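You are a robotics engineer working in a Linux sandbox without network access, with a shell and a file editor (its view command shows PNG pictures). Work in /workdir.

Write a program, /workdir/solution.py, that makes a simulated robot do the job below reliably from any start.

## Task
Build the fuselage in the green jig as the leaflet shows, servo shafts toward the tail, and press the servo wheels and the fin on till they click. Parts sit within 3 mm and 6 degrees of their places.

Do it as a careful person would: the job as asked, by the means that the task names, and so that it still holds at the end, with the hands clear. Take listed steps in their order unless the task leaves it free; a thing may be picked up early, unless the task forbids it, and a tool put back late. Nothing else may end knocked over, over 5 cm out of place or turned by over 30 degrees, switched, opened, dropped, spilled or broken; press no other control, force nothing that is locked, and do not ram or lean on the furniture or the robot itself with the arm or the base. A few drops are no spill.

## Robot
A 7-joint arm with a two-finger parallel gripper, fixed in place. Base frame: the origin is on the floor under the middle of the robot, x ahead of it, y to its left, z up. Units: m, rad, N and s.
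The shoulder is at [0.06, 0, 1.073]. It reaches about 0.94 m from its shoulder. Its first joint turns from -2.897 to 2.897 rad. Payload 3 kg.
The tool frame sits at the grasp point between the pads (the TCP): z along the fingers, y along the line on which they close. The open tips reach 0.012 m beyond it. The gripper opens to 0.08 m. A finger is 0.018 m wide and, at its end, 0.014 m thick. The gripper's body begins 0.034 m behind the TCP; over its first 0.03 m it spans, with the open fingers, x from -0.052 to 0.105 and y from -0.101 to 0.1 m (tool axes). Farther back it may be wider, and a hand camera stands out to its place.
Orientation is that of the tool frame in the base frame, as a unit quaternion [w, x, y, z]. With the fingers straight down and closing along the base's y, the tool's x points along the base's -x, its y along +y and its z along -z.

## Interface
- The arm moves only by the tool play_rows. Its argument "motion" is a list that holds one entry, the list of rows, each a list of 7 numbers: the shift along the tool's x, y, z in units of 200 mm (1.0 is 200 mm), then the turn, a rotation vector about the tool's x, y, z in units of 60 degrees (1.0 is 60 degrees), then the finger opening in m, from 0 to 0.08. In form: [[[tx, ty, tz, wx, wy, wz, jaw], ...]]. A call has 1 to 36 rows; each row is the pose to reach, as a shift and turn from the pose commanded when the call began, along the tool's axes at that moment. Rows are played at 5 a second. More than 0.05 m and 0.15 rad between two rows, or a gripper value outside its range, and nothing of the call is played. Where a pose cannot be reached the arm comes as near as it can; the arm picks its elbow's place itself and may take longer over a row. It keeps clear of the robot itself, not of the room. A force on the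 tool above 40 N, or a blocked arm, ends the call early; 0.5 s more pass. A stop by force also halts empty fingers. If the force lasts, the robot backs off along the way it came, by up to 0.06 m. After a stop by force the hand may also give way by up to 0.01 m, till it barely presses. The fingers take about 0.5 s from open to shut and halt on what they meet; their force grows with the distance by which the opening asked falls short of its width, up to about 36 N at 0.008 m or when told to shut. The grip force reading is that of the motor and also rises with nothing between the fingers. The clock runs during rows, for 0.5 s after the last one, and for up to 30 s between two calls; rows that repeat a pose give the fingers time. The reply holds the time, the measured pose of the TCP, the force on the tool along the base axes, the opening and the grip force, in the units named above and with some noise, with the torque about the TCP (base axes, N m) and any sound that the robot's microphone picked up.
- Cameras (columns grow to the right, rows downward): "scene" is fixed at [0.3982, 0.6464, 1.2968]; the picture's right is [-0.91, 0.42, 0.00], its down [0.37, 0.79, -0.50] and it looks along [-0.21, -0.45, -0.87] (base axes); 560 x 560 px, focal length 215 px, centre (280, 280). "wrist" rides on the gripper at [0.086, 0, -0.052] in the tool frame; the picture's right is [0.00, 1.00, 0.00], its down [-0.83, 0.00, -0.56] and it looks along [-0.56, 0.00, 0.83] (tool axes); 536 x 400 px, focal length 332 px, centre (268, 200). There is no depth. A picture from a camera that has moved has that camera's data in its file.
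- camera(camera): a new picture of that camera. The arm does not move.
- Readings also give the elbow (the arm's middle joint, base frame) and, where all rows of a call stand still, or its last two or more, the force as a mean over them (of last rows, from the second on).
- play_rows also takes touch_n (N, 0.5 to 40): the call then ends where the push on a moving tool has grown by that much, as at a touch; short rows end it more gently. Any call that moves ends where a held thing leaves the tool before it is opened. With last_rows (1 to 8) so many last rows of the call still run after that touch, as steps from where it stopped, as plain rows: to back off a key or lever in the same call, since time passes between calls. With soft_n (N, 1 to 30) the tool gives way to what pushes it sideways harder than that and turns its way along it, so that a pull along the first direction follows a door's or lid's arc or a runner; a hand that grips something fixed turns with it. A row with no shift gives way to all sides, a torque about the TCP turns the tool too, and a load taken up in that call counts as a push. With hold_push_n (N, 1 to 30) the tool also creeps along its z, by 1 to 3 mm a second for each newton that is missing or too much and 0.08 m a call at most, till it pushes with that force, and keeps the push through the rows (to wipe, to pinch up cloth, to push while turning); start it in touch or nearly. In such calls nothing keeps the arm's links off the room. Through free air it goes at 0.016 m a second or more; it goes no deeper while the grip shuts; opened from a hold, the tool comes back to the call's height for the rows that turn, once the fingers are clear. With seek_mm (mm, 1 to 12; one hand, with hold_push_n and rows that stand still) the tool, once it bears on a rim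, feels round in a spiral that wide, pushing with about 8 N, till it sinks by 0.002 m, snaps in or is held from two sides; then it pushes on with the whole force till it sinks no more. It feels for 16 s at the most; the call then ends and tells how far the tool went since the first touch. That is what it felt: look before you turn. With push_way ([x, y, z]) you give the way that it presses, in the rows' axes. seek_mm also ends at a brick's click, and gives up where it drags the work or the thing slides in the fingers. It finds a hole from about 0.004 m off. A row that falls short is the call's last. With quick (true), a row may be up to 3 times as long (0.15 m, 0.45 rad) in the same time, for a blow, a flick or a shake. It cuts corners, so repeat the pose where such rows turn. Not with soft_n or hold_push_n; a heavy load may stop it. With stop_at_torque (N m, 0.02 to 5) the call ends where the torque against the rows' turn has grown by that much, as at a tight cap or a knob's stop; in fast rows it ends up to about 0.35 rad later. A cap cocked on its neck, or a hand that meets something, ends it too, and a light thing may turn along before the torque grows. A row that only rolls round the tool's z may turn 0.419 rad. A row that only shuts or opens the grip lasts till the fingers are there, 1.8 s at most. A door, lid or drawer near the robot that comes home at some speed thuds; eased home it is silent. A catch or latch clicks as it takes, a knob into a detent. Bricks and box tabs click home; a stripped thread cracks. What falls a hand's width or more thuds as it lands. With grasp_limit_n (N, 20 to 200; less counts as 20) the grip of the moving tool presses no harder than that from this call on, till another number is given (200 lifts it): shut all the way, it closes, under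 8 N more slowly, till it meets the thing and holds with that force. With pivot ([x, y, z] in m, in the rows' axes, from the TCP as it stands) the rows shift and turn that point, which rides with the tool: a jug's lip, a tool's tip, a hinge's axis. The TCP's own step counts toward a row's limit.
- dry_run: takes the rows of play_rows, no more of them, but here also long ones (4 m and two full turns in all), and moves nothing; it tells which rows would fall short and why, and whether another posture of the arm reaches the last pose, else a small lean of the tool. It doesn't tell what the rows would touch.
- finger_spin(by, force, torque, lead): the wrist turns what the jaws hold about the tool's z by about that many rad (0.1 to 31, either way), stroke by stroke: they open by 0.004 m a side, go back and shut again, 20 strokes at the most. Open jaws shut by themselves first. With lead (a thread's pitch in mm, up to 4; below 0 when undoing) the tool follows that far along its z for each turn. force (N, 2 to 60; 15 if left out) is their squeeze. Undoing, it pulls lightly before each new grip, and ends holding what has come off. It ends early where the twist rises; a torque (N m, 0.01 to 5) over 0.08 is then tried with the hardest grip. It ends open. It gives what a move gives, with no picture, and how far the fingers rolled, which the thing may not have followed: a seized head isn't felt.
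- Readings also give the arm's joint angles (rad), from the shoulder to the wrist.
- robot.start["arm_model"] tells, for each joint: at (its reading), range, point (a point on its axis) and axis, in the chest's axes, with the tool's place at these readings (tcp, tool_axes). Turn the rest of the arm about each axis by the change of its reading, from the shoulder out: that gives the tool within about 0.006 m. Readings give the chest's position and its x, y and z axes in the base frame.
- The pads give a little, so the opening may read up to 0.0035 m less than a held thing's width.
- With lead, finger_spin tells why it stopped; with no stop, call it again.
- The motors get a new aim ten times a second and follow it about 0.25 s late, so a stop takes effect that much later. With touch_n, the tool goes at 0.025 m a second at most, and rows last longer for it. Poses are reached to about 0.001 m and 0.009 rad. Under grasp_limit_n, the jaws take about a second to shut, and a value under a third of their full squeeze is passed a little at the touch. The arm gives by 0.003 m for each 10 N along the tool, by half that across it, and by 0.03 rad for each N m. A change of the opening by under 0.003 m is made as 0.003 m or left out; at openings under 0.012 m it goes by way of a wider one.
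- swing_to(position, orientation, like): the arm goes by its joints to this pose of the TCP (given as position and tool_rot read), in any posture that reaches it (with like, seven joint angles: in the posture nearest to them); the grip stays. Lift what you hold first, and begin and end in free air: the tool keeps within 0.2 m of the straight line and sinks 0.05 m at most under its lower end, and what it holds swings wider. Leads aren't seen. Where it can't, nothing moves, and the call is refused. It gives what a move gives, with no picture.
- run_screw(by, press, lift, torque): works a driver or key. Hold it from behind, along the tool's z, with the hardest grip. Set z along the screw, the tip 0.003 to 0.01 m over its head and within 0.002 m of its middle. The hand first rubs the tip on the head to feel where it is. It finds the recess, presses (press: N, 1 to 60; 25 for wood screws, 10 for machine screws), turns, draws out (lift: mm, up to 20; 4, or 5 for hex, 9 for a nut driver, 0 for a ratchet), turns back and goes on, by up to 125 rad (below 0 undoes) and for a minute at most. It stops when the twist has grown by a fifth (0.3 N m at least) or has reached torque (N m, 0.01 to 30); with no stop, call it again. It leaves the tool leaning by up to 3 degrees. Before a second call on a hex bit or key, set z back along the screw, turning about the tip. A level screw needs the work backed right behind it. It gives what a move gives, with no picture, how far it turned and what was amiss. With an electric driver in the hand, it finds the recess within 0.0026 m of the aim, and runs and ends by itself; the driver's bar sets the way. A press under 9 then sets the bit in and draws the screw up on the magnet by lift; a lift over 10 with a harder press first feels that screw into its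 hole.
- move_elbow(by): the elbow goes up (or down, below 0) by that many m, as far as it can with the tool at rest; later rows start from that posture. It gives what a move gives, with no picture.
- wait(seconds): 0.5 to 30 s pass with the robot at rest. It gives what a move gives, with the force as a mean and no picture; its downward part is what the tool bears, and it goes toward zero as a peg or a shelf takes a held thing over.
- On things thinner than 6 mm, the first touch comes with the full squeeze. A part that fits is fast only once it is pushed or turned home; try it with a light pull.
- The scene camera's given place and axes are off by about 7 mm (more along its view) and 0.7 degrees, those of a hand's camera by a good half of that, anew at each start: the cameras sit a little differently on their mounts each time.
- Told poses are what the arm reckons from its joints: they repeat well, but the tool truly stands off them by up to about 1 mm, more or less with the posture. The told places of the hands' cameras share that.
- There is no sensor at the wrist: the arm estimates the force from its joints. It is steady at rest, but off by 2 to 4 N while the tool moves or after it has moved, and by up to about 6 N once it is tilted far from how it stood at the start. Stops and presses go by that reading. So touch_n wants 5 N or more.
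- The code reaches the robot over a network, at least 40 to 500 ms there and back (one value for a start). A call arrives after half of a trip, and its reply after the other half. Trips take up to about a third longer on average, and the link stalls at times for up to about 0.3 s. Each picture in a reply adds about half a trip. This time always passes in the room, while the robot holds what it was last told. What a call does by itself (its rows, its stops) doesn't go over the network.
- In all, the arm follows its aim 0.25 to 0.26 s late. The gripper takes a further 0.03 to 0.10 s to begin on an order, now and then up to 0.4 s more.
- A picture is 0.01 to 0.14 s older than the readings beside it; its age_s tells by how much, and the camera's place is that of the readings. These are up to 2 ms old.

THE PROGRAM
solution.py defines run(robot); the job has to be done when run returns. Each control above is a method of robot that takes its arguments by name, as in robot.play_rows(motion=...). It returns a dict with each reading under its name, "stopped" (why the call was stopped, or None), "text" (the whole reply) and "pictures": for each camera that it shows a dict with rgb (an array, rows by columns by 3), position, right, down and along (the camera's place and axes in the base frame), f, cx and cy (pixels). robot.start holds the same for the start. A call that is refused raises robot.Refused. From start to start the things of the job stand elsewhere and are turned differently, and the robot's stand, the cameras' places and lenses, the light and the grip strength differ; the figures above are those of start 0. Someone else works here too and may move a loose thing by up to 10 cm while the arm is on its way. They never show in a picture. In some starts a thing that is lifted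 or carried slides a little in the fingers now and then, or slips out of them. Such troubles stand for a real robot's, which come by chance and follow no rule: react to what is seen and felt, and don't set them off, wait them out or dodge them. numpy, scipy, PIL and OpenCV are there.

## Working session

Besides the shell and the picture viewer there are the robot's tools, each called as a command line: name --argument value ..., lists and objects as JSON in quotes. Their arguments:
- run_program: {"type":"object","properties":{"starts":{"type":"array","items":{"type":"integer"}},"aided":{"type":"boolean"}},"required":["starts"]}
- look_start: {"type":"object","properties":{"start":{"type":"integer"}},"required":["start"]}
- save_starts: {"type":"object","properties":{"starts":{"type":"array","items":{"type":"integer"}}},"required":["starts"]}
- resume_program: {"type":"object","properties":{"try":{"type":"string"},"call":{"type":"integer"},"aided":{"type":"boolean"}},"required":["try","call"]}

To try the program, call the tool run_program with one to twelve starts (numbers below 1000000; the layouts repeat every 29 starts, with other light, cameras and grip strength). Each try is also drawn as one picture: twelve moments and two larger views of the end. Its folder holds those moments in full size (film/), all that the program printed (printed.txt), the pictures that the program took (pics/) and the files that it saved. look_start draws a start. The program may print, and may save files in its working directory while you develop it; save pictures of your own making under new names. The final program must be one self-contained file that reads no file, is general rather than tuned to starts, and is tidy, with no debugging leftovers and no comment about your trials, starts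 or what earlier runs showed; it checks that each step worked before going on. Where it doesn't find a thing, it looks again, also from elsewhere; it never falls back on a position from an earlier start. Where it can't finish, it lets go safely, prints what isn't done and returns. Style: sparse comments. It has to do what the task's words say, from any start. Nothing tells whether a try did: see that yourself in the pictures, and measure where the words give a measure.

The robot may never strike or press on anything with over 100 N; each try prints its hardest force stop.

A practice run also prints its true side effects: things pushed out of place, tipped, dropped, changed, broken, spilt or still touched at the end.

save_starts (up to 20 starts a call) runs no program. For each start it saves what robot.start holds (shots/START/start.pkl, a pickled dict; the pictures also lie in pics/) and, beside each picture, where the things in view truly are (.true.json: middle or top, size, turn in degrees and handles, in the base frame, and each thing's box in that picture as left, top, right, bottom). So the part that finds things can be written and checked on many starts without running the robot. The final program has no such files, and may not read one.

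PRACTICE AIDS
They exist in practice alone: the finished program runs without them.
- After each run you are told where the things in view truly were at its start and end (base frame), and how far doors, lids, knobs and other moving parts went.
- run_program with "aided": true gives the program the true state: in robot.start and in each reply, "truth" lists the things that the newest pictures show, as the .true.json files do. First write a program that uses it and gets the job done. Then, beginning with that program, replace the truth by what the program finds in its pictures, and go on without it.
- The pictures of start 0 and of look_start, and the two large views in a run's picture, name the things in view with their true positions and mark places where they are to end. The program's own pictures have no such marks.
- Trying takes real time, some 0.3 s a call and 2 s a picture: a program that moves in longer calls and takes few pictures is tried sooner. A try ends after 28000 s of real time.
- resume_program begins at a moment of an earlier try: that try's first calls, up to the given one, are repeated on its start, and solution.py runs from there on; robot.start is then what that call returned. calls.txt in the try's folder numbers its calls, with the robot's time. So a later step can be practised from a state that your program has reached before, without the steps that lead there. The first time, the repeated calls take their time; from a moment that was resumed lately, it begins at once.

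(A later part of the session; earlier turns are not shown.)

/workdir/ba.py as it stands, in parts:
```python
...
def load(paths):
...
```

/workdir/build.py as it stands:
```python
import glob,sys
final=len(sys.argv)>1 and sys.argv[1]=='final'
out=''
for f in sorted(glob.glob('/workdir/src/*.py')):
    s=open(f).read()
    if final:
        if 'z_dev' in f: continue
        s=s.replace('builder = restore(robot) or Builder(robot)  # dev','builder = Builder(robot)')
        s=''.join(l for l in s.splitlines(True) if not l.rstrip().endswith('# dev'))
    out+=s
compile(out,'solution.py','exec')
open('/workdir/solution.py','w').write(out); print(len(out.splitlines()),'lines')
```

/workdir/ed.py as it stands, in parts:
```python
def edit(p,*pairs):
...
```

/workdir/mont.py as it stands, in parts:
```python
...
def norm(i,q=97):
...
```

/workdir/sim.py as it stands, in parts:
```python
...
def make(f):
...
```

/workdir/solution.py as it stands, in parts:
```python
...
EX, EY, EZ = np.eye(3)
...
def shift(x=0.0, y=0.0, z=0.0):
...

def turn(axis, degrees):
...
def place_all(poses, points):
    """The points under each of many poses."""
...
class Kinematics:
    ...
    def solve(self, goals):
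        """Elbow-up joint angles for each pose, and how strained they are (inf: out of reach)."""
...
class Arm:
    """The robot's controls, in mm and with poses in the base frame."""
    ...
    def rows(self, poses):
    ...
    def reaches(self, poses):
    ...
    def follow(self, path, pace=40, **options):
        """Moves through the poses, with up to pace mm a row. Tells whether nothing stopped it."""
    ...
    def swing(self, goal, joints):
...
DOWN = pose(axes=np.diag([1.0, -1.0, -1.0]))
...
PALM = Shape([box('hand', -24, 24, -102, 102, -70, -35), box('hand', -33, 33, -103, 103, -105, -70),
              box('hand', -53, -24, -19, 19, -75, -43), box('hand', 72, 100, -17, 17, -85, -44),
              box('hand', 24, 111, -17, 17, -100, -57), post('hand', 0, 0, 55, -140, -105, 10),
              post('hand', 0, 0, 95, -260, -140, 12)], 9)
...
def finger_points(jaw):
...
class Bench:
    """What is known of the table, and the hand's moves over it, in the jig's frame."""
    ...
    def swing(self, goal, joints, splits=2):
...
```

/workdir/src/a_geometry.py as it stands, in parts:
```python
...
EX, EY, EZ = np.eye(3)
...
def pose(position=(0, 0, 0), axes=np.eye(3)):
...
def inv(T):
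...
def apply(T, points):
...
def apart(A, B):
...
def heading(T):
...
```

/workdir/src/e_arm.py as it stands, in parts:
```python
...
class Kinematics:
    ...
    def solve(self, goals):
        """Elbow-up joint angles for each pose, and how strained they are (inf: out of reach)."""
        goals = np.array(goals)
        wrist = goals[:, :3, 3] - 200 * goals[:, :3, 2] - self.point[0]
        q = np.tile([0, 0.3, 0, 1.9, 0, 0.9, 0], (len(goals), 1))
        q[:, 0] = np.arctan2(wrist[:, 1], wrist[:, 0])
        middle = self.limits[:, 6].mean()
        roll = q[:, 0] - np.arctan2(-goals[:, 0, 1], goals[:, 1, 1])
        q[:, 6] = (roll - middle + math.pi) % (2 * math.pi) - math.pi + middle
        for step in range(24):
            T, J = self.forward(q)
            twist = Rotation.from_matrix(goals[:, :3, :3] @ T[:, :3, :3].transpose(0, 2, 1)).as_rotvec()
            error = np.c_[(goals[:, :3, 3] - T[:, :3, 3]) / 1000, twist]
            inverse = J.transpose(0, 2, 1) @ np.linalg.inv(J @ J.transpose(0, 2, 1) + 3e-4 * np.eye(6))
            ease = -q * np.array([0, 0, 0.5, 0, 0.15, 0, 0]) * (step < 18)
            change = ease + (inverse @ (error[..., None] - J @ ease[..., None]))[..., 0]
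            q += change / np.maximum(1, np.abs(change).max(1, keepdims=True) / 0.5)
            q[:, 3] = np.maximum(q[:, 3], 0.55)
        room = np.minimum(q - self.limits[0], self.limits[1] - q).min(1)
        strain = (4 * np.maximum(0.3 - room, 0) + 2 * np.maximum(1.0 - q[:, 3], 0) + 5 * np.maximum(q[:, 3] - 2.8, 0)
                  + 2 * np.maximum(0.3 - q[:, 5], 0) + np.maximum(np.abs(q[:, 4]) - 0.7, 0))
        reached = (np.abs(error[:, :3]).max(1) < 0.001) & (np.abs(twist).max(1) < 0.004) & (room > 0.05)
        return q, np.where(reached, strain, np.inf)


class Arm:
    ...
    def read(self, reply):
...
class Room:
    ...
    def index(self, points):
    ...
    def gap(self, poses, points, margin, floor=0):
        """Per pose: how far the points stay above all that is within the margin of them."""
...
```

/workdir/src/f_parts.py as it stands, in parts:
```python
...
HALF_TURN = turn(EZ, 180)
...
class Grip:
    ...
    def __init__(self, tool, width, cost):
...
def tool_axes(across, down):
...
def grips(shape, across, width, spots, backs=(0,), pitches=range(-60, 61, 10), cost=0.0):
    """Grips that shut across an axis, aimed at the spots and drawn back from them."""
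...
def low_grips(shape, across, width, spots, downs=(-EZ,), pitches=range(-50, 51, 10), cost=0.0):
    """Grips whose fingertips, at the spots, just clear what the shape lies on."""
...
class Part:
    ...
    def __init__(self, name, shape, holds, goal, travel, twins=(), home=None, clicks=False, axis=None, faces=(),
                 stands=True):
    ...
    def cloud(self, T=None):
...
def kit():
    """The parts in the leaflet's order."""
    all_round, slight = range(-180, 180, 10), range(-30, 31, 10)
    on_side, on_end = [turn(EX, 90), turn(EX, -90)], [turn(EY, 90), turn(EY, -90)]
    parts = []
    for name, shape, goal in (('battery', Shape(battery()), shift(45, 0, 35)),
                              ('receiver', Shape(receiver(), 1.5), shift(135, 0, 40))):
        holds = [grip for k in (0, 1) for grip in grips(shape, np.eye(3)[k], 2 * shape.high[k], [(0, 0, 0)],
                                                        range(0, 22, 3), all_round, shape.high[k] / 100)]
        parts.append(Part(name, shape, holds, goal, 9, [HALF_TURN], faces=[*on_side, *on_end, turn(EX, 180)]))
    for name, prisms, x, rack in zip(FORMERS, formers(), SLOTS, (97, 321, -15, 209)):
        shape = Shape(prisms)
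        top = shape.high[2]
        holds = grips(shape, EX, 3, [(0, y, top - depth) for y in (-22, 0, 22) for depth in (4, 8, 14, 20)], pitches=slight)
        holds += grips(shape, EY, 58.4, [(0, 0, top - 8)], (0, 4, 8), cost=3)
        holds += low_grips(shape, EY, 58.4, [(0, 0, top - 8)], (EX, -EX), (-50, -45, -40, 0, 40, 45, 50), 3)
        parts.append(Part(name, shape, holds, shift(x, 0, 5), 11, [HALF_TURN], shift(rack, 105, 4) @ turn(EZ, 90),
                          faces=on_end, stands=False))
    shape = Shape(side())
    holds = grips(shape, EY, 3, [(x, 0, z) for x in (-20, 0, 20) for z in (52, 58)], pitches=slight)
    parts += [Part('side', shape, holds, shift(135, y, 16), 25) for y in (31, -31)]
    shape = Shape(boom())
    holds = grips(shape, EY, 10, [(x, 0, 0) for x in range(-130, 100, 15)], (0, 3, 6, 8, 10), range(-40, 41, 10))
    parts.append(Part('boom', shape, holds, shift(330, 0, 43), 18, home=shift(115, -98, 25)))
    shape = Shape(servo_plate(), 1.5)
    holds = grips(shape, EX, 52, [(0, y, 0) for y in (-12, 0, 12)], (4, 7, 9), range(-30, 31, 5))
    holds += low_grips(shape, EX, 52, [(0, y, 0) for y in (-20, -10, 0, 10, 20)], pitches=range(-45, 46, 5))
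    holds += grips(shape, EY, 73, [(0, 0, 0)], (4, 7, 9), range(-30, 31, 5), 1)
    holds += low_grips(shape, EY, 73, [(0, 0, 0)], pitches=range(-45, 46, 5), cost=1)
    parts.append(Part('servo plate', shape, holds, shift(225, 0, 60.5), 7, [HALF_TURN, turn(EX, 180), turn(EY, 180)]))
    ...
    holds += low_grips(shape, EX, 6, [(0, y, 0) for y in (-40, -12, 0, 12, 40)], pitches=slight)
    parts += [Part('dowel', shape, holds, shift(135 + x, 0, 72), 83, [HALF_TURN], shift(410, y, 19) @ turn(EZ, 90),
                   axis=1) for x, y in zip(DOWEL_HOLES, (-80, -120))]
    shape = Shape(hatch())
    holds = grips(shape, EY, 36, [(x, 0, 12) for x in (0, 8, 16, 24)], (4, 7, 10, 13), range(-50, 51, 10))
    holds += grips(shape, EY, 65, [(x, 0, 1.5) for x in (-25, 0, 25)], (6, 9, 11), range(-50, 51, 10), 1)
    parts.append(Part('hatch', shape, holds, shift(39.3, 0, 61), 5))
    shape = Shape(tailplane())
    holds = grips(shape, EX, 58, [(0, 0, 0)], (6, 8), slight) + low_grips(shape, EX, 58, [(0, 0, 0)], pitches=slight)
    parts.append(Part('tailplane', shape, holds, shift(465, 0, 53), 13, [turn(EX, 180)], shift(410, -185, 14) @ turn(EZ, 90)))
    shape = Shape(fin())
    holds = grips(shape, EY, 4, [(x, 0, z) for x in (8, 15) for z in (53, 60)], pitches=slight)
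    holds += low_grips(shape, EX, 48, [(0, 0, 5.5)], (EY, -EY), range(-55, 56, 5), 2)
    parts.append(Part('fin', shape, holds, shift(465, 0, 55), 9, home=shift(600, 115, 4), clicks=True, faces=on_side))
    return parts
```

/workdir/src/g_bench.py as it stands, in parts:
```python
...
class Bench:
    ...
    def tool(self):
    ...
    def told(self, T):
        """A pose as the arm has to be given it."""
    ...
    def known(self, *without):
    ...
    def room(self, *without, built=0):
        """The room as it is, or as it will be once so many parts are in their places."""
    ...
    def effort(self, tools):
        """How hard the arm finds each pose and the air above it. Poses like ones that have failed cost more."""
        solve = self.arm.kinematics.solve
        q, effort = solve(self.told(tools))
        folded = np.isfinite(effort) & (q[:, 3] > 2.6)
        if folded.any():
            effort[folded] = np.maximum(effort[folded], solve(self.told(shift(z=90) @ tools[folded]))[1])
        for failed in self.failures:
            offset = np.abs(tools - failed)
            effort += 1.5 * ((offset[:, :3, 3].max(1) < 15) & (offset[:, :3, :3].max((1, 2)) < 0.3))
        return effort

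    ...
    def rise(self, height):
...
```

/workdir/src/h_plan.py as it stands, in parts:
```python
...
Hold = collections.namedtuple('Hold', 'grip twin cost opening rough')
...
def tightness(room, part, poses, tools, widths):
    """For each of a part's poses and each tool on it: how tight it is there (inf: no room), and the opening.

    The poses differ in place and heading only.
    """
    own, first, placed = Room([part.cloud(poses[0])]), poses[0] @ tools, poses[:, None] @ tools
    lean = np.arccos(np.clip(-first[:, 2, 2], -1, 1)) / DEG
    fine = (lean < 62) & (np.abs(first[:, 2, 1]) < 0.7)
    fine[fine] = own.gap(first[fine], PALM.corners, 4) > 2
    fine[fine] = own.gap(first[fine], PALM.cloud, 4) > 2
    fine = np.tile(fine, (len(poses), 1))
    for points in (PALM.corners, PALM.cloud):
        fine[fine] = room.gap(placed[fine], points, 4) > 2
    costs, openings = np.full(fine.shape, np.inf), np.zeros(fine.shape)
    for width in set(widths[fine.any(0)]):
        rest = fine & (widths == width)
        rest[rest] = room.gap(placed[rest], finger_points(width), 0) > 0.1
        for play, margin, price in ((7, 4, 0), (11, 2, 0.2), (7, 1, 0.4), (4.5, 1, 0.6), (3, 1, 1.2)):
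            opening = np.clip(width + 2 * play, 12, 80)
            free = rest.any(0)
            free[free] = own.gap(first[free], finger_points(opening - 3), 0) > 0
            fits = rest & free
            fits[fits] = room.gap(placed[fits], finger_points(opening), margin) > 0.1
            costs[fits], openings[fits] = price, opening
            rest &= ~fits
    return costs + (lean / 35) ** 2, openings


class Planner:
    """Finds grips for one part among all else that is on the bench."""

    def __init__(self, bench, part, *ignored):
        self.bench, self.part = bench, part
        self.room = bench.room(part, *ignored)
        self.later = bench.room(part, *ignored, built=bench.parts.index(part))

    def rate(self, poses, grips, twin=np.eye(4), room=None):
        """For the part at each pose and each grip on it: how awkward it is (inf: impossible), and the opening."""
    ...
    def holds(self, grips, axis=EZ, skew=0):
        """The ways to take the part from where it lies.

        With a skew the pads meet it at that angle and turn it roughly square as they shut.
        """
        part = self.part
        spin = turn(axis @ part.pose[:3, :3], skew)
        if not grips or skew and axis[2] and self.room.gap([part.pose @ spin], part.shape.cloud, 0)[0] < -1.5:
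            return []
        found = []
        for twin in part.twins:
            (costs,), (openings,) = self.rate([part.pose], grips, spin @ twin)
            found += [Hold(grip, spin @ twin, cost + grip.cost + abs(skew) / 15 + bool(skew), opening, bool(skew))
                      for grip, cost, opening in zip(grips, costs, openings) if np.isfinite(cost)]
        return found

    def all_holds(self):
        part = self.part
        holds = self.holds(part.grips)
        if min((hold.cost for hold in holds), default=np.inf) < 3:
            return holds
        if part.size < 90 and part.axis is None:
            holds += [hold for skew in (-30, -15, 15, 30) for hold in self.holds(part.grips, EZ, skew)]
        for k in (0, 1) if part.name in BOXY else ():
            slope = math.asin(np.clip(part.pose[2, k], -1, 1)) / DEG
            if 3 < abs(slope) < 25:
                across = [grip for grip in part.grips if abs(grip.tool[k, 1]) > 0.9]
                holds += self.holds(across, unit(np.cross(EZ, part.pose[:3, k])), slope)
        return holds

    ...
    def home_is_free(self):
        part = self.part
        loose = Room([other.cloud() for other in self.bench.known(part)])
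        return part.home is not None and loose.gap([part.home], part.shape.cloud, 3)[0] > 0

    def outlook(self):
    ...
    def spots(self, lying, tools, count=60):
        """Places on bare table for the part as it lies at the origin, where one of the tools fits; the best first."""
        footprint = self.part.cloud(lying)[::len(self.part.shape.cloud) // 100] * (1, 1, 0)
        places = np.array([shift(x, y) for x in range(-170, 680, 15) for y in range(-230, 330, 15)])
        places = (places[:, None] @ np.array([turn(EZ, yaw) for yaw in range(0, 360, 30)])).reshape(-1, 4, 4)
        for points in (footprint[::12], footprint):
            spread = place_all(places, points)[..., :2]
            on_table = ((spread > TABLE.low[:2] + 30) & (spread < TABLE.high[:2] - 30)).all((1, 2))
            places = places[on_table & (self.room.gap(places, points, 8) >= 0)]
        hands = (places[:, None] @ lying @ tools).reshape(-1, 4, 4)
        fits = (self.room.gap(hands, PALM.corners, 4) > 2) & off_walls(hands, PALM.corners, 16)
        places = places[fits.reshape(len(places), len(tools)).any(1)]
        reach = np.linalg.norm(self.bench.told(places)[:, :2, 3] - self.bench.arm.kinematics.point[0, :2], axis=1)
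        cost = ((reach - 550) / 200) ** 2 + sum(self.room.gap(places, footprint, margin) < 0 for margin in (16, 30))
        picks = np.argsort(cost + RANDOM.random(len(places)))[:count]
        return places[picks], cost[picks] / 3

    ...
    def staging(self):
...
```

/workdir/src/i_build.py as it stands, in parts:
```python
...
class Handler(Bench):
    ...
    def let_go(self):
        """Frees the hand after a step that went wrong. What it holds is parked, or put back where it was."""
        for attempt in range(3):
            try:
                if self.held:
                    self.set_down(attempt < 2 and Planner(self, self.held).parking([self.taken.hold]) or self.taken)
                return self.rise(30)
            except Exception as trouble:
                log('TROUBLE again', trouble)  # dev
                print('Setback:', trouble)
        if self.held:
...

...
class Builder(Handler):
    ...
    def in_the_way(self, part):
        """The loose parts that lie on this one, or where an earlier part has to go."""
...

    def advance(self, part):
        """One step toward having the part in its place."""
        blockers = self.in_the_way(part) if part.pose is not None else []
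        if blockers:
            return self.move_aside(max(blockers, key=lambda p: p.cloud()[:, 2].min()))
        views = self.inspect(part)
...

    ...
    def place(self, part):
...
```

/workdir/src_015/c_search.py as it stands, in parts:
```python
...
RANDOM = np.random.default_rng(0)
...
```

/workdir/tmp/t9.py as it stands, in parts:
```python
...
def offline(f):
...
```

run_program --starts '[17]'

```text
start 17: the program ran to its end; ended at 1067 s after 208 calls; force stops 0; side effects: pressed on wallx- with the arm or base; picture: runs/018_start17/film.png
truly, at the start (base frame, m): forked former middle [0.571, -0.292, 0.781], turned -45.0 degrees; firewall middle [0.492, -0.371, 0.772], turned -45.0 degrees; low former middle [0.412, -0.45, 0.768], turned -45.0 degrees; window former middle [0.333, -0.53, 0.781], turned -45.0 degrees; nose hatch middle [0.202, -0.823, 0.754], turned -115.0 degrees; wing dowel middle [0.111, -0.433, 0.759], turned -45.0 degrees; wing dowel middle [0.139, -0.461, 0.759], turned -45.0 degrees; fuselage side middle [0.251, -0.162, 0.777], turned -135.0 degrees; fuselage side middle [0.278, -0.196, 0.777], turned -135.0 degrees; tail boom middle [0.373, -0.225, 0.764], turned 26.0 degrees; tailplane middle [0.065, -0.387, 0.754], turned -45.0 degrees; micro servo middle [0.029, -0.494, 0.746], turned -68.0 degrees; micro servo middle [0.016, -0.644, 0.76], turned -26.0 degrees; small battery middle [0.068, -0.545, 0.759], turned 43.0 degrees; receiver middle [-0.044, -0.465, 0.748], turned 50.0 degrees; servo plate middle [0.107, -0.623, 0.749], turned 106.0 degrees
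truly, at the end (base frame, m): forked former middle [0.571, -0.292, 0.781], turned -45.0 degrees; firewall middle [0.492, -0.371, 0.772], turned -45.0 degrees; low former middle [0.412, -0.45, 0.768], turned -45.0 degrees; window former middle [0.333, -0.53, 0.781], turned -45.0 degrees; nose hatch middle [0.202, -0.823, 0.754], turned -115.0 degrees; wing dowel middle [0.111, -0.433, 0.759], turned -45.0 degrees; wing dowel middle [0.139, -0.461, 0.759], turned -45.0 degrees; fuselage side middle [0.251, -0.162, 0.777], turned -135.0 degrees; fuselage side middle [0.278, -0.196, 0.777], turned -135.0 degrees; tail boom middle [0.373, -0.225, 0.764], turned 26.0 degrees; tailplane middle [0.065, -0.387, 0.754], turned -45.0 degrees; micro servo middle [0.029, -0.494, 0.746], turned -68.0 degrees; micro servo middle [0.016, -0.644, 0.76], turned -26.0 degrees; small battery middle [0.068, -0.545, 0.759], turned 43.0 degrees; receiver middle [-0.044, -0.465, 0.748], turned 50.0 degrees; servo plate middle [0.107, -0.623, 0.749], turned 106.0 degrees
04, 1.06, 1.18, -2.28] mine [-1.06, -0.51, -0.0, 3.21, 0.0, 0.44, -2.62] [0, 0] the arm was blocked (upper arm on something outside); the co
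150 870 230 off 51 [-1.87, -1.11, 1.13, 3.04, 1.06, 1.18, -2.28] mine [-1.06, -0.58, -0.0, 3.26, 0.0, 0.47, -2.62] [0, 0] the arm was blocked (upper arm on something outside); the co
45 920 330 off 76 [-1.87, -1.11, 1.13, 3.04, 1.06, 1.18, -2.28] mine [-1.06, -0.39, -0.0, 2.93, 0.0, 0.6, -0.79] [1, 1] the arm was blocked (upper arm on something outside); the co
45 920 300 off 46 [-1.87, -1.11, 1.13, 3.04, 1.06, 1.18, -2.28] mine [-1.06, -0.5, -0.0, 3.02, 0.0, 0.63, -0.79] [1, 1] the arm was blocked (upper arm on something outside); the co
45 920 280 off 26 [-1.87, -1.11, 1.13, 3.04, 1.06, 1.18, -2.28] mine [-1.06, -0.59, -0.0, 3.08, 0.0, 0.65, -0.79] [1, 1] the arm was blocked (upper arm on something outside); the co
45 920 260 off 8 [-1.87, -1.11, 1.13, 3.04, 1.06, 1.18, -2.28] mine [-1.06, -0.69, -0.0, 3.14, 0.0, 0.69, -0.79] [1, 1] the arm was blocked (upper arm on something outside); the co
45 920 245 off 11 [-1.87, -1.11, 1.13, 3.04, 1.06, 1.18, -2.28] mine [-1.06, -0.77, -0.0, 3.18, 0.0, 0.73, -0.79] [0, 0] the arm was blocked (upper arm on something outside); the co
45 920 230 off 25 [-1.87, -1.11, 1.13, 3.04, 1.06, 1.18, -2.28] mine [-1.06, -0.87, -0.0, 3.22, 0.0, 0.79, -0.79] [0, 0] the arm was blocked (upper arm on something outside); the co
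45 870 330 off 87 [-1.87, -1.11, 1.13, 3.04, 1.06, 1.18, -2.28] mine [-1.06, -0.2, -0.0, 2.95, 0.0, 0.4, -0.79] [1, 1] the arm was blocked (upper arm on something outside); the co
45 870 300 off 63 [-1.87, -1.11, 1.13, 3.04, 1.06, 1.18, -2.28] mine [-1.06, -0.29, -0.0, 3.04, 0.0, 0.4, -0.79] [1, 1] the arm was blocked (upper arm on something outside); the co
45 870 280 off 51 [-1.87, -1.11, 1.13, 3.04, 1.06, 1.18, -2.28] mine [-1.06, -0.36, -0.0, 3.1, 0.0, 0.4, -0.79] [1, 1] the arm was blocked (upper arm on something outside); the co
45 870 260 off 44 [-1.87, -1.11, 1.13, 3.04, 1.06, 1.18, -2.28] mine [-1.06, -0.44, -0.0, 3.16, 0.0, 0.42, -0.79] [1, 1] the arm was blocked (upper arm on something outside); the co
45 870 245 off 45 [-1.87, -1.11, 1.13, 3.04, 1.06, 1.18, -2.28] mine [-1.06, -0.51, -0.0, 3.21, 0.0, 0.44, -0.79] [0, 0] the arm was blocked (upper arm on something outside); the co
45 870 230 off 50 [-1.87, -1.11, 1.13, 3.04, 1.06, 1.18, -2.28] mine [-1.06, -0.58, -0.0, 3.26, 0.0, 0.47, -0.79] [0, 0] the arm was blocked (upper arm on something outside); the co
```

```bash
cd /workdir; head -42 runs/018_start17/printed.txt | cut -c1-150; python3 - <<'E'
__name__='x'
exec(open('/workdir/tmp/t9.py').read())
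print(' '.join('%d:(%.0f,%.0f|%.0f)'%(n,*apply(inv(b.jig),b.arm.kinematics.point[0])[:2],-heading(b.jig)) for n in range(29) for b in [offline(f'lay/{n}.pkl')]))
E
```

```text
90 920 330 off 1 [-1.05, -0.39, -0.01, 2.92, -0.01, 0.61, -1.57] mine [-1.06, -0.39, -0.0, 2.93, 0.0, 0.6, -1.57] [1, 1] 
90 920 300 off 0 [-1.04, -0.5, -0.01, 3.02, -0.01, 0.63, -1.56] mine [-1.06, -0.5, -0.0, 3.02, 0.0, 0.63, -1.57] [1, 1] 
90 920 280 off 1 [-1.7, -0.78, 0.86, 3.03, 0.8, 0.85, -2.11] mine [-1.06, -0.59, -0.0, 3.08, 0.0, 0.65, -1.57] [1, 1] 
90 920 260 off 8 [-1.85, -1.04, 1.08, 3.03, 1.01, 1.08, -2.25] mine [-1.06, -0.69, -0.0, 3.14, 0.0, 0.69, -1.57] [1, 1] 
90 920 245 off 21 [-1.87, -1.11, 1.11, 3.03, 1.06, 1.15, -2.27] mine [-1.06, -0.77, -0.0, 3.18, 0.0, 0.73, -1.57] [0, 0] 
90 920 230 off 30 [-1.87, -1.12, 1.12, 3.04, 1.06, 1.18, -2.28] mine [-1.06, -0.87, -0.0, 3.22, 0.0, 0.79, -1.57] [0, 0] the arm was blocked (upper ar
90 870 330 off 87 [-1.87, -1.12, 1.12, 3.04, 1.06, 1.18, -2.28] mine [-1.06, -0.2, -0.0, 2.95, 0.0, 0.4, -1.57] [1, 1] the arm was blocked (upper arm 
90 870 300 off 64 [-1.87, -1.12, 1.13, 3.04, 1.06, 1.18, -2.28] mine [-1.06, -0.29, -0.0, 3.04, 0.0, 0.4, -1.57] [1, 1] the arm was blocked (upper arm
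90 870 280 off 52 [-1.87, -1.12, 1.13, 3.04, 1.06, 1.18, -2.28] mine [-1.06, -0.36, -0.0, 3.1, 0.0, 0.4, -1.57] [1, 1] the arm was blocked (upper arm 
90 870 260 off 46 [-1.87, -1.11, 1.13, 3.04, 1.06, 1.18, -2.28] mine [-1.06, -0.44, -0.0, 3.16, 0.0, 0.42, -1.57] [1, 1] the arm was blocked (upper ar
90 870 245 off 47 [-1.87, -1.11, 1.13, 3.04, 1.06, 1.18, -2.28] mine [-1.06, -0.51, -0.0, 3.21, 0.0, 0.44, -1.57] [0, 0] the arm was blocked (upper ar
90 870 230 off 52 [-1.87, -1.11, 1.13, 3.04, 1.06, 1.18, -2.28] mine [-1.06, -0.58, -0.0, 3.26, 0.0, 0.47, -1.57] [0, 0] the arm was blocked (upper ar
-90 920 330 off 75 [-1.87, -1.11, 1.13, 3.04, 1.06, 1.18, -2.28] mine [-1.06, -0.39, -0.0, 2.93, 0.0, 0.6, 1.57] [0, 0] the arm was blocked (upper arm
-90 920 300 off 45 [-1.87, -1.11, 1.13, 3.04, 1.06, 1.18, -2.28] mine [-1.06, -0.5, -0.0, 3.02, 0.0, 0.63, 1.57] [0, 0] the arm was blocked (upper arm
-90 920 280 off 25 [-1.87, -1.11, 1.13, 3.04, 1.06, 1.18, -2.28] mine [-1.06, -0.59, -0.0, 3.08, 0.0, 0.65, 1.57] [0, 0] the arm was blocked (upper ar
-90 920 260 off 7 [-1.87, -1.11, 1.13, 3.04, 1.06, 1.18, -2.28] mine [-1.06, -0.69, -0.0, 3.14, 0.0, 0.69, 1.57] [0, 0] the arm was blocked (upper arm
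-90 920 245 off 12 [-1.87, -1.11, 1.13, 3.04, 1.06, 1.18, -2.28] mine [-1.06, -0.77, -0.0, 3.18, 0.0, 0.73, 1.57] [0, 0] the arm was blocked (upper ar
-90 920 230 off 26 [-1.87, -1.11, 1.13, 3.04, 1.06, 1.18, -2.28] mine [-1.06, -0.87, -0.0, 3.22, 0.0, 0.79, 1.57] [0, 0] the arm was blocked (upper ar
-90 870 330 off 87 [-1.87, -1.11, 1.13, 3.04, 1.06, 1.18, -2.28] mine [-1.06, -0.2, -0.0, 2.95, 0.0, 0.4, 1.57] [0, 1] the arm was blocked (upper arm 
-90 870 300 off 63 [-1.87, -1.11, 1.13, 3.04, 1.06, 1.18, -2.28] mine [-1.06, -0.29, -0.0, 3.04, 0.0, 0.4, 1.57] [0, 0] the arm was blocked (upper arm
-90 870 280 off 51 [-1.87, -1.11, 1.13, 3.04, 1.06, 1.18, -2.28] mine [-1.06, -0.36, -0.0, 3.1, 0.0, 0.4, 1.57] [0, 0] the arm was blocked (upper arm 
-90 870 260 off 45 [-1.87, -1.11, 1.13, 3.04, 1.06, 1.18, -2.28] mine [-1.06, -0.44, -0.0, 3.16, 0.0, 0.42, 1.57] [0, 0] the arm was blocked (upper ar
-90 870 245 off 46 [-1.87, -1.11, 1.13, 3.04, 1.06, 1.18, -2.28] mine [-1.06, -0.51, -0.0, 3.21, 0.0, 0.44, 1.57] [0, 0] the arm was blocked (upper ar
-90 870 230 off 51 [-1.87, -1.11, 1.13, 3.04, 1.06, 1.18, -2.28] mine [-1.06, -0.58, -0.0, 3.26, 0.0, 0.47, 1.57] [0, 0] the arm was blocked (upper ar
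150 920 330 off 75 [-1.87, -1.11, 1.13, 3.04, 1.06, 1.18, -2.28] mine [-1.06, -0.39, -0.0, 2.93, 0.0, 0.6, -2.62] [1, 1] the arm was blocked (upper ar
150 920 300 off 45 [-1.87, -1.11, 1.13, 3.04, 1.06, 1.18, -2.28] mine [-1.06, -0.5, -0.0, 3.02, 0.0, 0.63, -2.62] [1, 1] the arm was blocked (upper ar
150 920 280 off 26 [-1.87, -1.11, 1.13, 3.04, 1.06, 1.18, -2.28] mine [-1.06, -0.59, -0.0, 3.08, 0.0, 0.65, -2.62] [1, 1] the arm was blocked (upper a
150 920 260 off 7 [-1.87, -1.11, 1.13, 3.04, 1.06, 1.18, -2.28] mine [-1.06, -0.69, -0.0, 3.14, 0.0, 0.69, -2.62] [1, 1] the arm was blocked (upper ar
150 920 245 off 11 [-1.87, -1.11, 1.13, 3.04, 1.06, 1.18, -2.28] mine [-1.06, -0.77, -0.0, 3.18, 0.0, 0.73, -2.62] [0, 0] the arm was blocked (upper a
150 920 230 off 26 [-1.87, -1.11, 1.13, 3.04, 1.06, 1.18, -2.28] mine [-1.06, -0.87, -0.0, 3.22, 0.0, 0.79, -2.62] [0, 0] the arm was blocked (upper a
150 870 330 off 87 [-1.87, -1.11, 1.13, 3.04, 1.06, 1.18, -2.28] mine [-1.06, -0.2, -0.0, 2.95, 0.0, 0.4, -2.62] [1, 1] the arm was blocked (upper arm
150 870 300 off 63 [-1.87, -1.11, 1.13, 3.04, 1.06, 1.18, -2.28] mine [-1.06, -0.29, -0.0, 3.04, 0.0, 0.4, -2.62] [1, 1] the arm was blocked (upper ar
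150 870 280 off 51 [-1.87, -1.11, 1.13, 3.04, 1.06, 1.18, -2.28] mine [-1.06, -0.36, -0.0, 3.1, 0.0, 0.4, -2.62] [1, 1] the arm was blocked (upper arm
150 870 260 off 45 [-1.87, -1.11, 1.13, 3.04, 1.06, 1.18, -2.28] mine [-1.06, -0.44, -0.0, 3.16, 0.0, 0.42, -2.62] [1, 1] the arm was blocked (upper a
150 870 245 off 45 [-1.87, -1.11, 1.13, 3.04, 1.06, 1.18, -2.28] mine [-1.06, -0.51, -0.0, 3.21, 0.0, 0.44, -2.62] [0, 0] the arm was blocked (upper a
150 870 230 off 51 [-1.87, -1.11, 1.13, 3.04, 1.06, 1.18, -2.28] mine [-1.06, -0.58, -0.0, 3.26, 0.0, 0.47, -2.62] [0, 0] the arm was blocked (upper a
45 920 330 off 76 [-1.87, -1.11, 1.13, 3.04, 1.06, 1.18, -2.28] mine [-1.06, -0.39, -0.0, 2.93, 0.0, 0.6, -0.79] [1, 1] the arm was blocked (upper arm
45 920 300 off 46 [-1.87, -1.11, 1.13, 3.04, 1.06, 1.18, -2.28] mine [-1.06, -0.5, -0.0, 3.02, 0.0, 0.63, -0.79] [1, 1] the arm was blocked (upper arm
45 920 280 off 26 [-1.87, -1.11, 1.13, 3.04, 1.06, 1.18, -2.28] mine [-1.06, -0.59, -0.0, 3.08, 0.0, 0.65, -0.79] [1, 1] the arm was blocked (upper ar
45 920 260 off 8 [-1.87, -1.11, 1.13, 3.04, 1.06, 1.18, -2.28] mine [-1.06, -0.69, -0.0, 3.14, 0.0, 0.69, -0.79] [1, 1] the arm was blocked (upper arm
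45 920 245 off 11 [-1.87, -1.11, 1.13, 3.04, 1.06, 1.18, -2.28] mine [-1.06, -0.77, -0.0, 3.18, 0.0, 0.73, -0.79] [0, 0] the arm was blocked (upper ar
45 920 230 off 25 [-1.87, -1.11, 1.13, 3.04, 1.06, 1.18, -2.28] mine [-1.06, -0.87, -0.0, 3.22, 0.0, 0.79, -0.79] [0, 0] the arm was blocked (upper ar
0:(425,-563|45) 1:(275,-513|45) 2:(225,-563|45) 3:(374,-513|45) 4:(324,-513|45) 5:(325,-563|45) 6:(375,-513|45) 7:(274,-513|45) 8:(374,-613|45) 9:(382,-445|90) 10:(282,-545|90) 11:(424,-563|45) 12:(224,-513|45) 13:(282,-495|90) 14:(275,-563|45) 15:(275,-513|45) 16:(374,-613|45) 17:(140,-463|135) 18:(332,-445|90) 19:(475,-513|45) 20:(424,-513|45) 21:(282,-445|90) 22:(275,-513|45) 23:(332,-445|90) 24:(275,-563|45) 25:(424,-563|45) 26:(274,-563|45) 27:(325,-513|45) 28:(375,-513|45)
```

View /workdir/runs/018_start17/film.png

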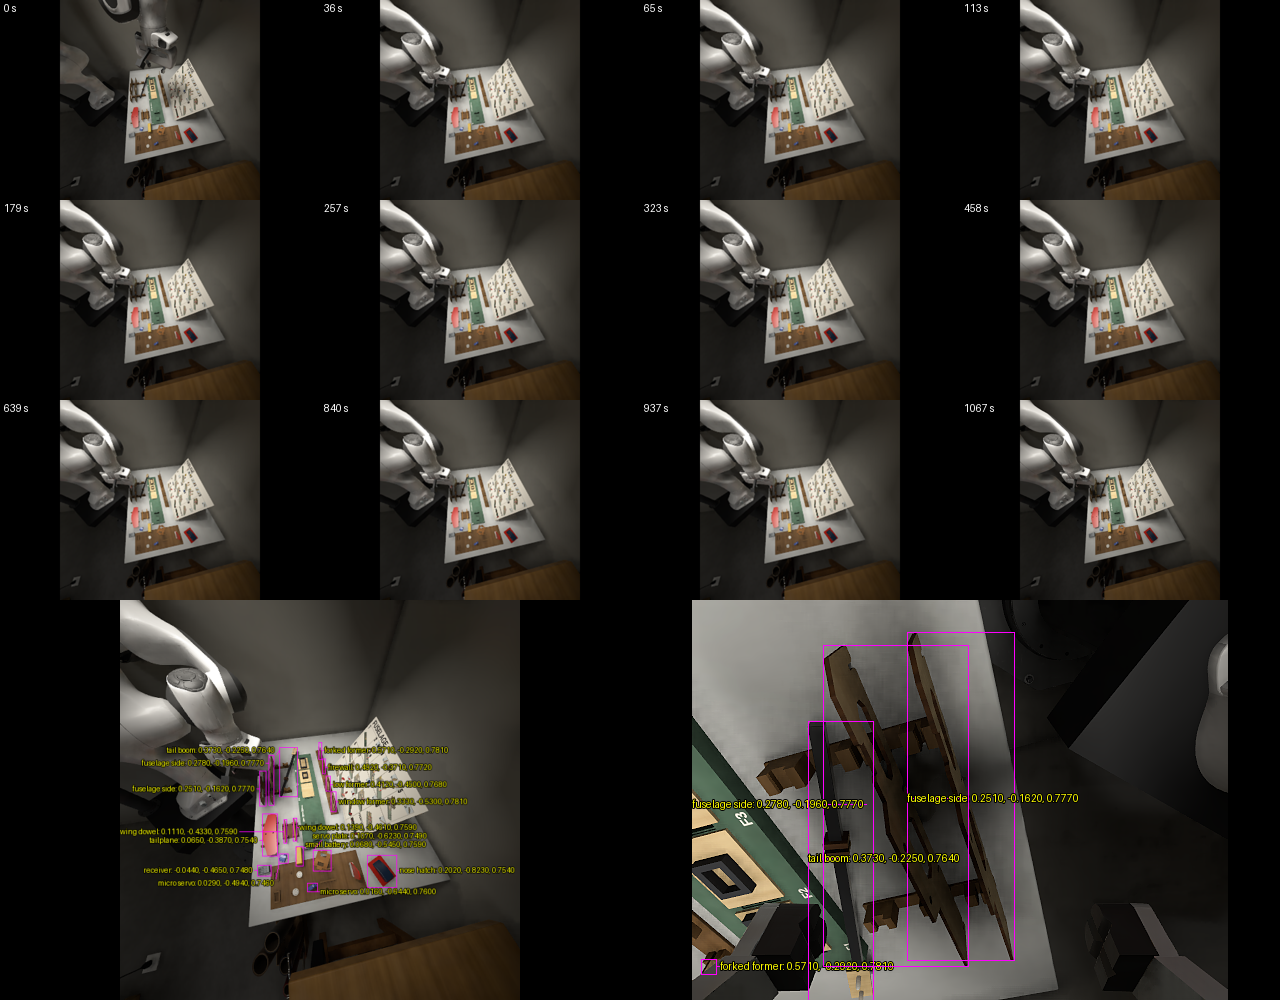

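```bash
cd /workdir; grep -h "refused" runs/01[3-6]_*/log.txt | cut -d' ' -f2- | sed -E 's/[0-9.]+/#/g' | sort | uniq -c | cut -c1-300; grep -h -B3 "refused" runs/015_start9/log.txt | head -8 | cut -c1-330
```

```text
     21 refused it found no way there; nothing moved
365 drift [0.1 -0.1 -0.0|0.0 -0.0 0.1] 0.58 387.23
365 find servo plate (477.2 -201.5 17.3|53.7 -8.9 11.9) 0.78 0.89
365 plan (0.0 0.9 10.0|90.0 5.0 180.0) 52 (74.00 66.00) 2.68
367 refused it found no way there; nothing moved
369 refused it found no way there; nothing moved
370 refused it found no way there; nothing moved
--
378 drift [0.0 -0.1 -0.2|0.0 -0.0 0.1] 0.63 388.02
```

```bash
cd /workdir; python3 build.py; cat >> solution.py <<'E'

def run(robot):
    arm = Arm(robot); K = arm.kinematics; ax = K.point[0]
    b = Bench(robot); J = b.jig
    out = []; rng = np.random.default_rng(1)
    a0 = apply(inv(J), ax)
    def P(r, z, yaw, pitch): return J @ shift(a0[0], a0[1] + r, z) @ turn(EZ, yaw) @ DOWN @ turn(EY, pitch)
    def go(T, q):
        try: arm.swing(T, q); return True
        except robot.Refused as e: return False
    arm.follow([shift(z=40) @ arm.pose])
    home = P(430, 250, -90, 0); qh = K.solve([home])[0][0]
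    go(home, qh)
    while len(out) < 150:
        c = rng.uniform(230, 320), rng.uniform(100, 190), rng.choice([0, 180, rng.uniform(0, 360)]), rng.uniform(-50, 50)
        T = P(*c); q, s = K.solve([T]); q = q[0]
        low = place_all([inv(J) @ T], np.vstack([PALM.corners, finger_points(80)]))[0][:, 2].min()
        if not np.isfinite(s[0]) or low < 92 or q[3] < 2.7: continue
        ok = go(T, q); rec = dict(c=c, q=q, s=s[0], ok=ok, got=arm.joints, stopped=arm.stopped)
        if ok: rec['down'] = arm.reaches([shift(z=-d) @ T for d in (20, 40, 60, 80)]); rec['qlow'] = K.solve([shift(z=-80) @ T])
        else:
            T2 = P(c[0] + 90, *c[1:]); q2, s2 = K.solve([T2]); rec['outer'] = go(T2, q2[0])
            if rec['outer']:
                rec['dry'] = robot.dry_run(motion=[arm.rows([P(c[0] + d, *c[1:]) for d in (60, 30, 0)])])['text']
        out.append(rec)
        if not go(home, qh): print('stuck', c); break
    pickle.dump(out, open('out.pkl', 'wb'))
E
```

```text
2265 lines
```

run_program --starts '[9]'

```text
start 9: the program ran to its end; ended at 808 s after 452 calls; force stops 0; side effects: none; picture: runs/019_start9/film.png
truly, at the start (base frame, m): forked former middle [0.61, 0.397, 0.781], turned 0.0 degrees; firewall middle [0.61, 0.285, 0.772], turned 0.0 degrees; low former middle [0.61, 0.173, 0.768], turned 0.0 degrees; window former middle [0.61, 0.061, 0.781], turned 0.0 degrees; nose hatch middle [0.728, -0.183, 0.754], turned 147.0 degrees; wing dowel middle [0.385, -0.028, 0.759], turned 0.0 degrees; wing dowel middle [0.425, -0.028, 0.759], turned 0.0 degrees; fuselage side middle [0.279, 0.238, 0.773], turned -86.0 degrees; fuselage side middle [0.329, 0.297, 0.777], turned -86.0 degrees; tail boom middle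 [0.663, 0.342, 0.754], turned -99.0 degrees; tailplane middle [0.32, -0.028, 0.754], turned 0.0 degrees; micro servo middle [0.293, -0.218, 0.756], turned -172.0 degrees; micro servo middle [0.281, -0.26, 0.756], turned 34.0 degrees; small battery middle [0.44, -0.143, 0.759], turned 110.0 degrees; receiver middle [0.491, -0.22, 0.765], turned 65.0 degrees; servo plate middle [0.304, -0.095, 0.757], turned 144.0 degrees
truly, at the end (base frame, m): forked former middle [0.61, 0.397, 0.781], turned 0.0 degrees; firewall middle [0.61, 0.285, 0.772], turned 0.0 degrees; low former middle [0.61, 0.173, 0.768], turned 0.0 degrees; window former middle [0.61, 0.061, 0.781], turned 0.0 degrees; nose hatch middle [0.728, -0.183, 0.754], turned 147.0 degrees; wing dowel middle [0.385, -0.028, 0.759], turned 0.0 degrees; wing dowel middle [0.425, -0.028, 0.759], turned 0.0 degrees; fuselage side middle [0.279, 0.238, 0.773], turned -86.0 degrees; fuselage side middle [0.329, 0.297, 0.777], turned -86.0 degrees; tail boom middle [0.663, 0.342, 0.754], turned -99.0 degrees; tailplane middle [0.32, -0.028, 0.754], turned 0.0 degrees; micro servo middle [0.293, -0.218, 0.756], turned -172.0 degrees; micro servo middle [0.281, -0.26, 0.756], turned 34.0 degrees; small battery middle [0.44, -0.143, 0.759], turned 110.0 degrees; receiver middle [0.491, -0.22, 0.765], turned 65.0 degrees; servo plate middle [0.304, -0.095, 0.757], turned 144.0 degrees
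```

```bash
cd /workdir; python3 - <<'E'
import pickle,numpy as np
o=pickle.load(open('runs/019_start9/out.pkl','rb'))
np.set_printoptions(precision=2,suppress=True,linewidth=200)
print(len(o),sum(r['ok'] for r in o))
for r in o:
    if not r['ok']: print('REF',np.round(r['c']),r['q'],r.get('outer'),r.get('dry','')[:90])
    elif not r['down'] or r['stopped']: print('down',np.round(r['c']),r['q'],r['qlow'][0][0],r['qlow'][1],r['stopped'])
k=[r for r in o if r['ok']]
print('max dev from like',np.percentile([np.abs(r['got']-r['q']).max() for r in k],[50,90,100]))
print('ok q4',np.percentile([r['q'][3] for r in k],[0,50,90,100]),'q5',np.percentile([abs(r['q'][4]) for r in k],[0,50,90,100]),'q3',np.percentile([abs(r['q'][2]) for r in k],[0,50,90,100]),'q6',np.percentile([r['q'][5] for r in k],[0,10,50,100]))
E
```

```text
150 150
max dev from like [0.02 0.06 0.12]
ok q4 [2.7  2.91 2.97 2.98] q5 [0.02 0.74 0.9  1.13] q3 [0.   0.04 0.08 0.09] q6 [0.42 0.6  0.9  1.33]
```

```bash
cd /workdir; python3 - <<'E'
from ed import *
edit('e_arm.py',("& (room > 0.05)\n        return q, np.where(reached, strain, np.inf)","& (room > 0.05)\n        return q, np.where(reached & (np.abs(q[:, 2]) < 0.7) & (np.abs(q[:, 4]) < 1.5), strain, np.inf)"))
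edit('g_bench.py',("shift(z=90) @ tools[folded]","shift(z=100) @ tools[folded]"))
edit('f_parts.py',
("""        holds = [grip for k in (0, 1) for grip in grips(shape, np.eye(3)[k], 2 * shape.high[k], [(0, 0, 0)],
                                                        range(0, 22, 3), all_round, shape.high[k] / 100)]
""","""        length, width, _ = 2 * shape.high
        holds = grips(shape, EX, length, [(0, 0, 0)], range(0, 25, 3), all_round, length / 200)
        holds += grips(shape, EY, width, [(0, 0, 0)], range(0, 37, 3), all_round, width / 200)
"""),
("""    holds = grips(shape, EY, 3, [(x, 0, z) for x in (-20, 0, 20) for z in (52, 58)], pitches=slight)
""","""    holds = grips(shape, EY, 3, [(x, 0, z) for x in (-20, 0, 20) for z in (52, 58)], pitches=slight)
    holds += grips(shape, EY, 3, [(x, 0, 39) for x in (-120, -95, -70, 65, 120)], pitches=range(-40, 41, 10))
"""),
("""    holds = grips(shape, EX, 58, [(0, 0, 0)], (6, 8), slight) + low_grips(shape, EX, 58, [(0, 0, 0)], pitches=slight)
""","""    holds = grips(shape, EX, 58, [(0, y, 0) for y in (-8, 0, 8)], (4, 6, 8), range(-45, 46, 5))
    holds += low_grips(shape, EX, 58, [(0, 0, 0)], pitches=slight)
"""))
edit('h_plan.py',
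("((7, 4, 0), (11, 2, 0.2), (7, 1, 0.4), (4.5, 1, 0.6), (3, 1, 1.2))","((7, 4, 0), (11, 2, 0.2), (7, 1, 0.4), (4.5, 1, 0.6), (3, 1, 1.2), (21, 2, 0.5))"),
("""        spin = turn(axis @ part.pose[:3, :3], skew)
        if not grips or skew and axis[2] and self.room.gap([part.pose @ spin], part.shape.cloud, 0)[0] < -1.5:
            return []
        found = []
        for twin in part.twins:
            (costs,), (openings,) = self.rate([part.pose], grips, spin @ twin)
            found += [Hold(grip, spin @ twin, cost + grip.cost + abs(skew) / 15 + bool(skew), opening, bool(skew))
                      for grip, cost, opening in zip(grips, costs, openings) if np.isfinite(cost)]
        return found
""","""        spin, found = turn(axis @ part.pose[:3, :3], skew), []
        for twin in part.twins if grips else ():
            pads = place_all(twin @ np.array([g.tool for g in grips]), 5 * EZ[None])[:, 0]
            twins = np.tile(spin @ twin, (len(grips), 1, 1))
            twins[:, :3, 3] += pads - pads @ spin[:3, :3].T
            (costs,), (openings,) = self.rate([part.pose], grips, twins)
            if skew and axis[2]:
                costs[self.room.gap(part.pose @ twins, part.shape.cloud[::7], 0) < -1.5] = np.inf
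            found += [Hold(grip, T, cost + grip.cost + (skew / 22) ** 2 + bool(skew), opening, bool(skew))
                      for grip, T, cost, opening in zip(grips, twins, costs, openings) if np.isfinite(cost)]
        return found
"""),
("for skew in (-30, -15, 15, 30) for hold","for skew in (-40, -28, -15, 15, 28, 40) for hold"),
("        return part.home is not None and loose.gap([part.home], part.shape.cloud, 3)[0] > 0\n",
 "        if part.home is None or part is not self.bench.held and max(apart(part.pose, part.home)) < 5:\n            return False\n        return loose.gap([part.home], part.shape.cloud, 3)[0] > 0\n"),
("        picks = np.argsort(cost + RANDOM.random(len(places)))[:count]\n",
"""        due = next(p for p in self.bench.parts if not p.placed)
        if due is not self.part and due.pose is not None:
            cost += 3 * (np.linalg.norm(places[:, :2, 3] - due.pose[:2, 3], axis=1) < 130 + self.part.size / 2)
        picks = np.argsort(cost + RANDOM.random(len(places)))[:count]
"""))
edit('i_build.py',
("                return self.rise(30)\n            except","                return self.rise(30 * (self.tool[2, 3] < 110))\n            except"),
("""    def advance(self, part):""","""    def shut_in(self, part):
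        \"\"\"The loose parts that the hand gets at now, but not once this one is in its place.\"\"\"
        site, later = cKDTree(part.cloud(part.goal)[:, :2]), self.parts.index(part) + 1
        near = [p for p in self.known(part) if not p.placed and site.query(p.cloud()[::9, :2])[0].min() < 90]
        return [p for p in near if not Planner(self, p, built=later).all_holds() and Planner(self, p).staging()]

    def advance(self, part):"""),
("        blockers = self.in_the_way(part) if part.pose is not None else []\n","        blockers = part.pose is not None and self.in_the_way(part) or self.shut_in(part)\n"))
edit('h_plan.py',("""    def __init__(self, bench, part, *ignored):
        self.bench, self.part = bench, part
        self.room = bench.room(part, *ignored)
""","""    def __init__(self, bench, part, *ignored, built=0):
        self.bench, self.part = bench, part
        self.room = bench.room(part, *ignored, built=built)
"""))
E
export OMP_NUM_THREADS=1 PYTHONWARNINGS=ignore; (python3 sim.py 8 9 11 24 > tmp/s1.txt 2>&1 &  python3 sim.py 17 21 23 18 > tmp/s2.txt 2>&1; wait); cat tmp/s1.txt tmp/s2.txt | sed -E 's/\.[0-9]+([ |)])/\1/g' | cut -c1-150
```

```text
8 37s
   aside battery (-80 -185 16|-90 0 0) (-17 0 20|180 40 180) 22 44 36 True 9.12
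   aside boom (-80 70 8|90 0 0) (-131 0 5|0 -10 180) 10 24 24 False 7.69
   aside servo (-65 -200 16|-30 0 8) (0 9 4|90 40 180) 32 46 46 False 8.76
9 27s
   TROUBLE the tailplane cannot be gripped 
   FAILED tailplane (410 -185 13 | 90 -0 -0)
11 37s
   aside boom (-80 -50 8|-90 0 0) (80 0 10|180 0 180) 10 24 24 False 5.49
   aside receiver (430 115 21|120 0 -8) (0 -16 13|-90 50 180) 26 40 40 False 7.20
   aside hatch (-50 -170 5|-120 0 0) (15 0 22|0 -40 180) 36 58 50 True 9.37
24 33s
   aside boom (-80 -50 8|-90 0 0) (5 0 8|180 0 180) 10 24 24 False 4.53
   aside servo plate (-65 -125 1|-60 0 0) (0 14 13|-90 -15 180) 52 66 66 True 6.92
17 45s
   aside receiver (-20 175 22|-150 0 -15) (0 -9 7|-90 50 180) 26 40 40 False 7.40
   aside boom (-80 190 8|60 0 0) (66 0 9|180 -10 180) 10 24 24 False 4.89
   aside servo (-124 100 5|-60 0 -90) (0 -8 -4|90 -75 180) 32 46 46 True 15.04
   aside servo (-5 175 17|-30 0 -15) (0 -9 4|-90 50 180) 32 46 46 False 9.49
   aside hatch (-50 190 5|180 0 0) (12 0 21|180 20 180) 36 58 50 True 6.75
21 28s
   aside boom (-80 55 8|90 0 0) (-10 0 10|0 0 180) 10 24 24 False 4.51
23 30s
   aside boom (415 175 8|180 0 0) (-100 0 6|0 0 180) 10 32 24 False 5.38
   aside tailplane (-80 -125 2|180 0 0) (0 1 13|-90 30 180) 58 72 72 False 7.47
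18 32s
   aside boom (-80 -50 8|-90 0 0) (-115 0 8|0 0 180) 10 24 24 False 5.67
   aside servo (-80 -125 16|0 0 8) (0 10 7|90 40 180) 32 41 46 False 9.60
   aside tailplane (-80 -125 2|180 0 0) (0 1 13|-90 30 180) 58 72 72 False 7.47
```

```bash
cd /workdir; cat > tmp/d2.py <<'E'
__name__='x'
exec(open('/workdir/sim.py').read())
np.set_printoptions(precision=2,suppress=True,linewidth=200)
b=make('lay/9.pkl'); p=b.parts[17]
for q in b.parts[:17]: q.pose,q.placed=q.goal,True
P=Planner(b,p)
for pitch in (-45,-35,35,45):
  for roll in (-8,0,8):
    T=p.pose@tool_axes(EX,-EZ)@turn(EX,roll)@turn(EY,pitch)@shift(z=-8)
    for fl in (np.eye(4),HALF_TURN):
        t=T@fl; q,s=b.arm.kinematics.solve(b.told(np.array([t,shift(z=100)@t])))
        print(pitch,roll,q[:,3],q[0,4:],s,tightness(P.room,p,p.pose[None],(inv(p.pose)@t)[None],np.array([58.]))[0][0],end=' | ')
    print()
E
export OMP_NUM_THREADS=1 PYTHONWARNINGS=ignore; python3 tmp/d2.py
```

```text
-45 -8 [2.84 3.01] [-1.45  0.78  3.33] [inf inf] [inf] | -45 -8 [2.84 3.01] [-1.45  0.78  0.19] [1.39  inf] [inf] | 
-45 0 [2.82 2.97] [-1.3   0.77  3.1 ] [inf inf] [inf] | -45 0 [2.82 2.97] [-1.3   0.77 -0.04] [1.01 2.09] [inf] | 
-45 8 [2.79 2.92] [-1.14  0.79  2.88] [inf inf] [inf] | -45 8 [2.79 2.92] [-1.14  0.79 -0.26] [0.64 1.51] [inf] | 
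-35 -8 [2.88 3.08] [-1.63  0.61  3.34] [inf inf] [inf] | -35 -8 [2.88 3.08] [-1.63  0.61  0.19] [inf inf] [inf] | 
-35 0 [2.86 3.03] [-1.41  0.6   3.06] [inf inf] [inf] | -35 0 [2.86 3.03] [-1.41  0.6  -0.08] [1.5 inf] [1.] | 
-35 8 [2.83 2.97] [-1.18  0.63  2.8 ] [inf inf] [inf] | -35 8 [2.83 2.97] [-1.18  0.63 -0.34] [1.02 1.89] [inf] | 
35 -8 [2.85 3.02] [ 1.38  0.61 -0.16] [1.43  inf] [inf] | 35 -8 [2.85 3.02] [ 1.38  0.61 -3.3 ] [1.42  inf] [inf] | 
35 0 [2.83 2.97] [1.17 0.61 0.11] [1.03 1.88] [1.] | 35 0 [2.83 2.97] [ 1.17  0.61 -3.03] [1.02 1.87] [inf] | 
35 8 [2.8  2.91] [0.95 0.64 0.37] [0.54 1.24] [inf] | 35 8 [2.8  2.91] [ 0.95  0.64 -2.78] [0.53 1.24] [inf] | 
45 -8 [2.8  2.94] [ 1.21  0.78 -0.14] [0.76 1.75] [inf] | 45 -8 [2.8  2.94] [ 1.21  0.78 -3.28] [0.75 1.75] [inf] | 
45 0 [2.77 2.9 ] [1.06 0.78 0.08] [0.51 1.26] [inf] | 45 0 [2.77 2.9 ] [ 1.06  0.78 -3.06] [0.51 1.25] [inf] | 
45 8 [2.74 2.85] [0.92 0.81 0.3 ] [0.23 0.71] [inf] | 45 8 [2.74 2.85] [ 0.92  0.81 -2.84] [0.23 0.7 ] [inf] | 
```

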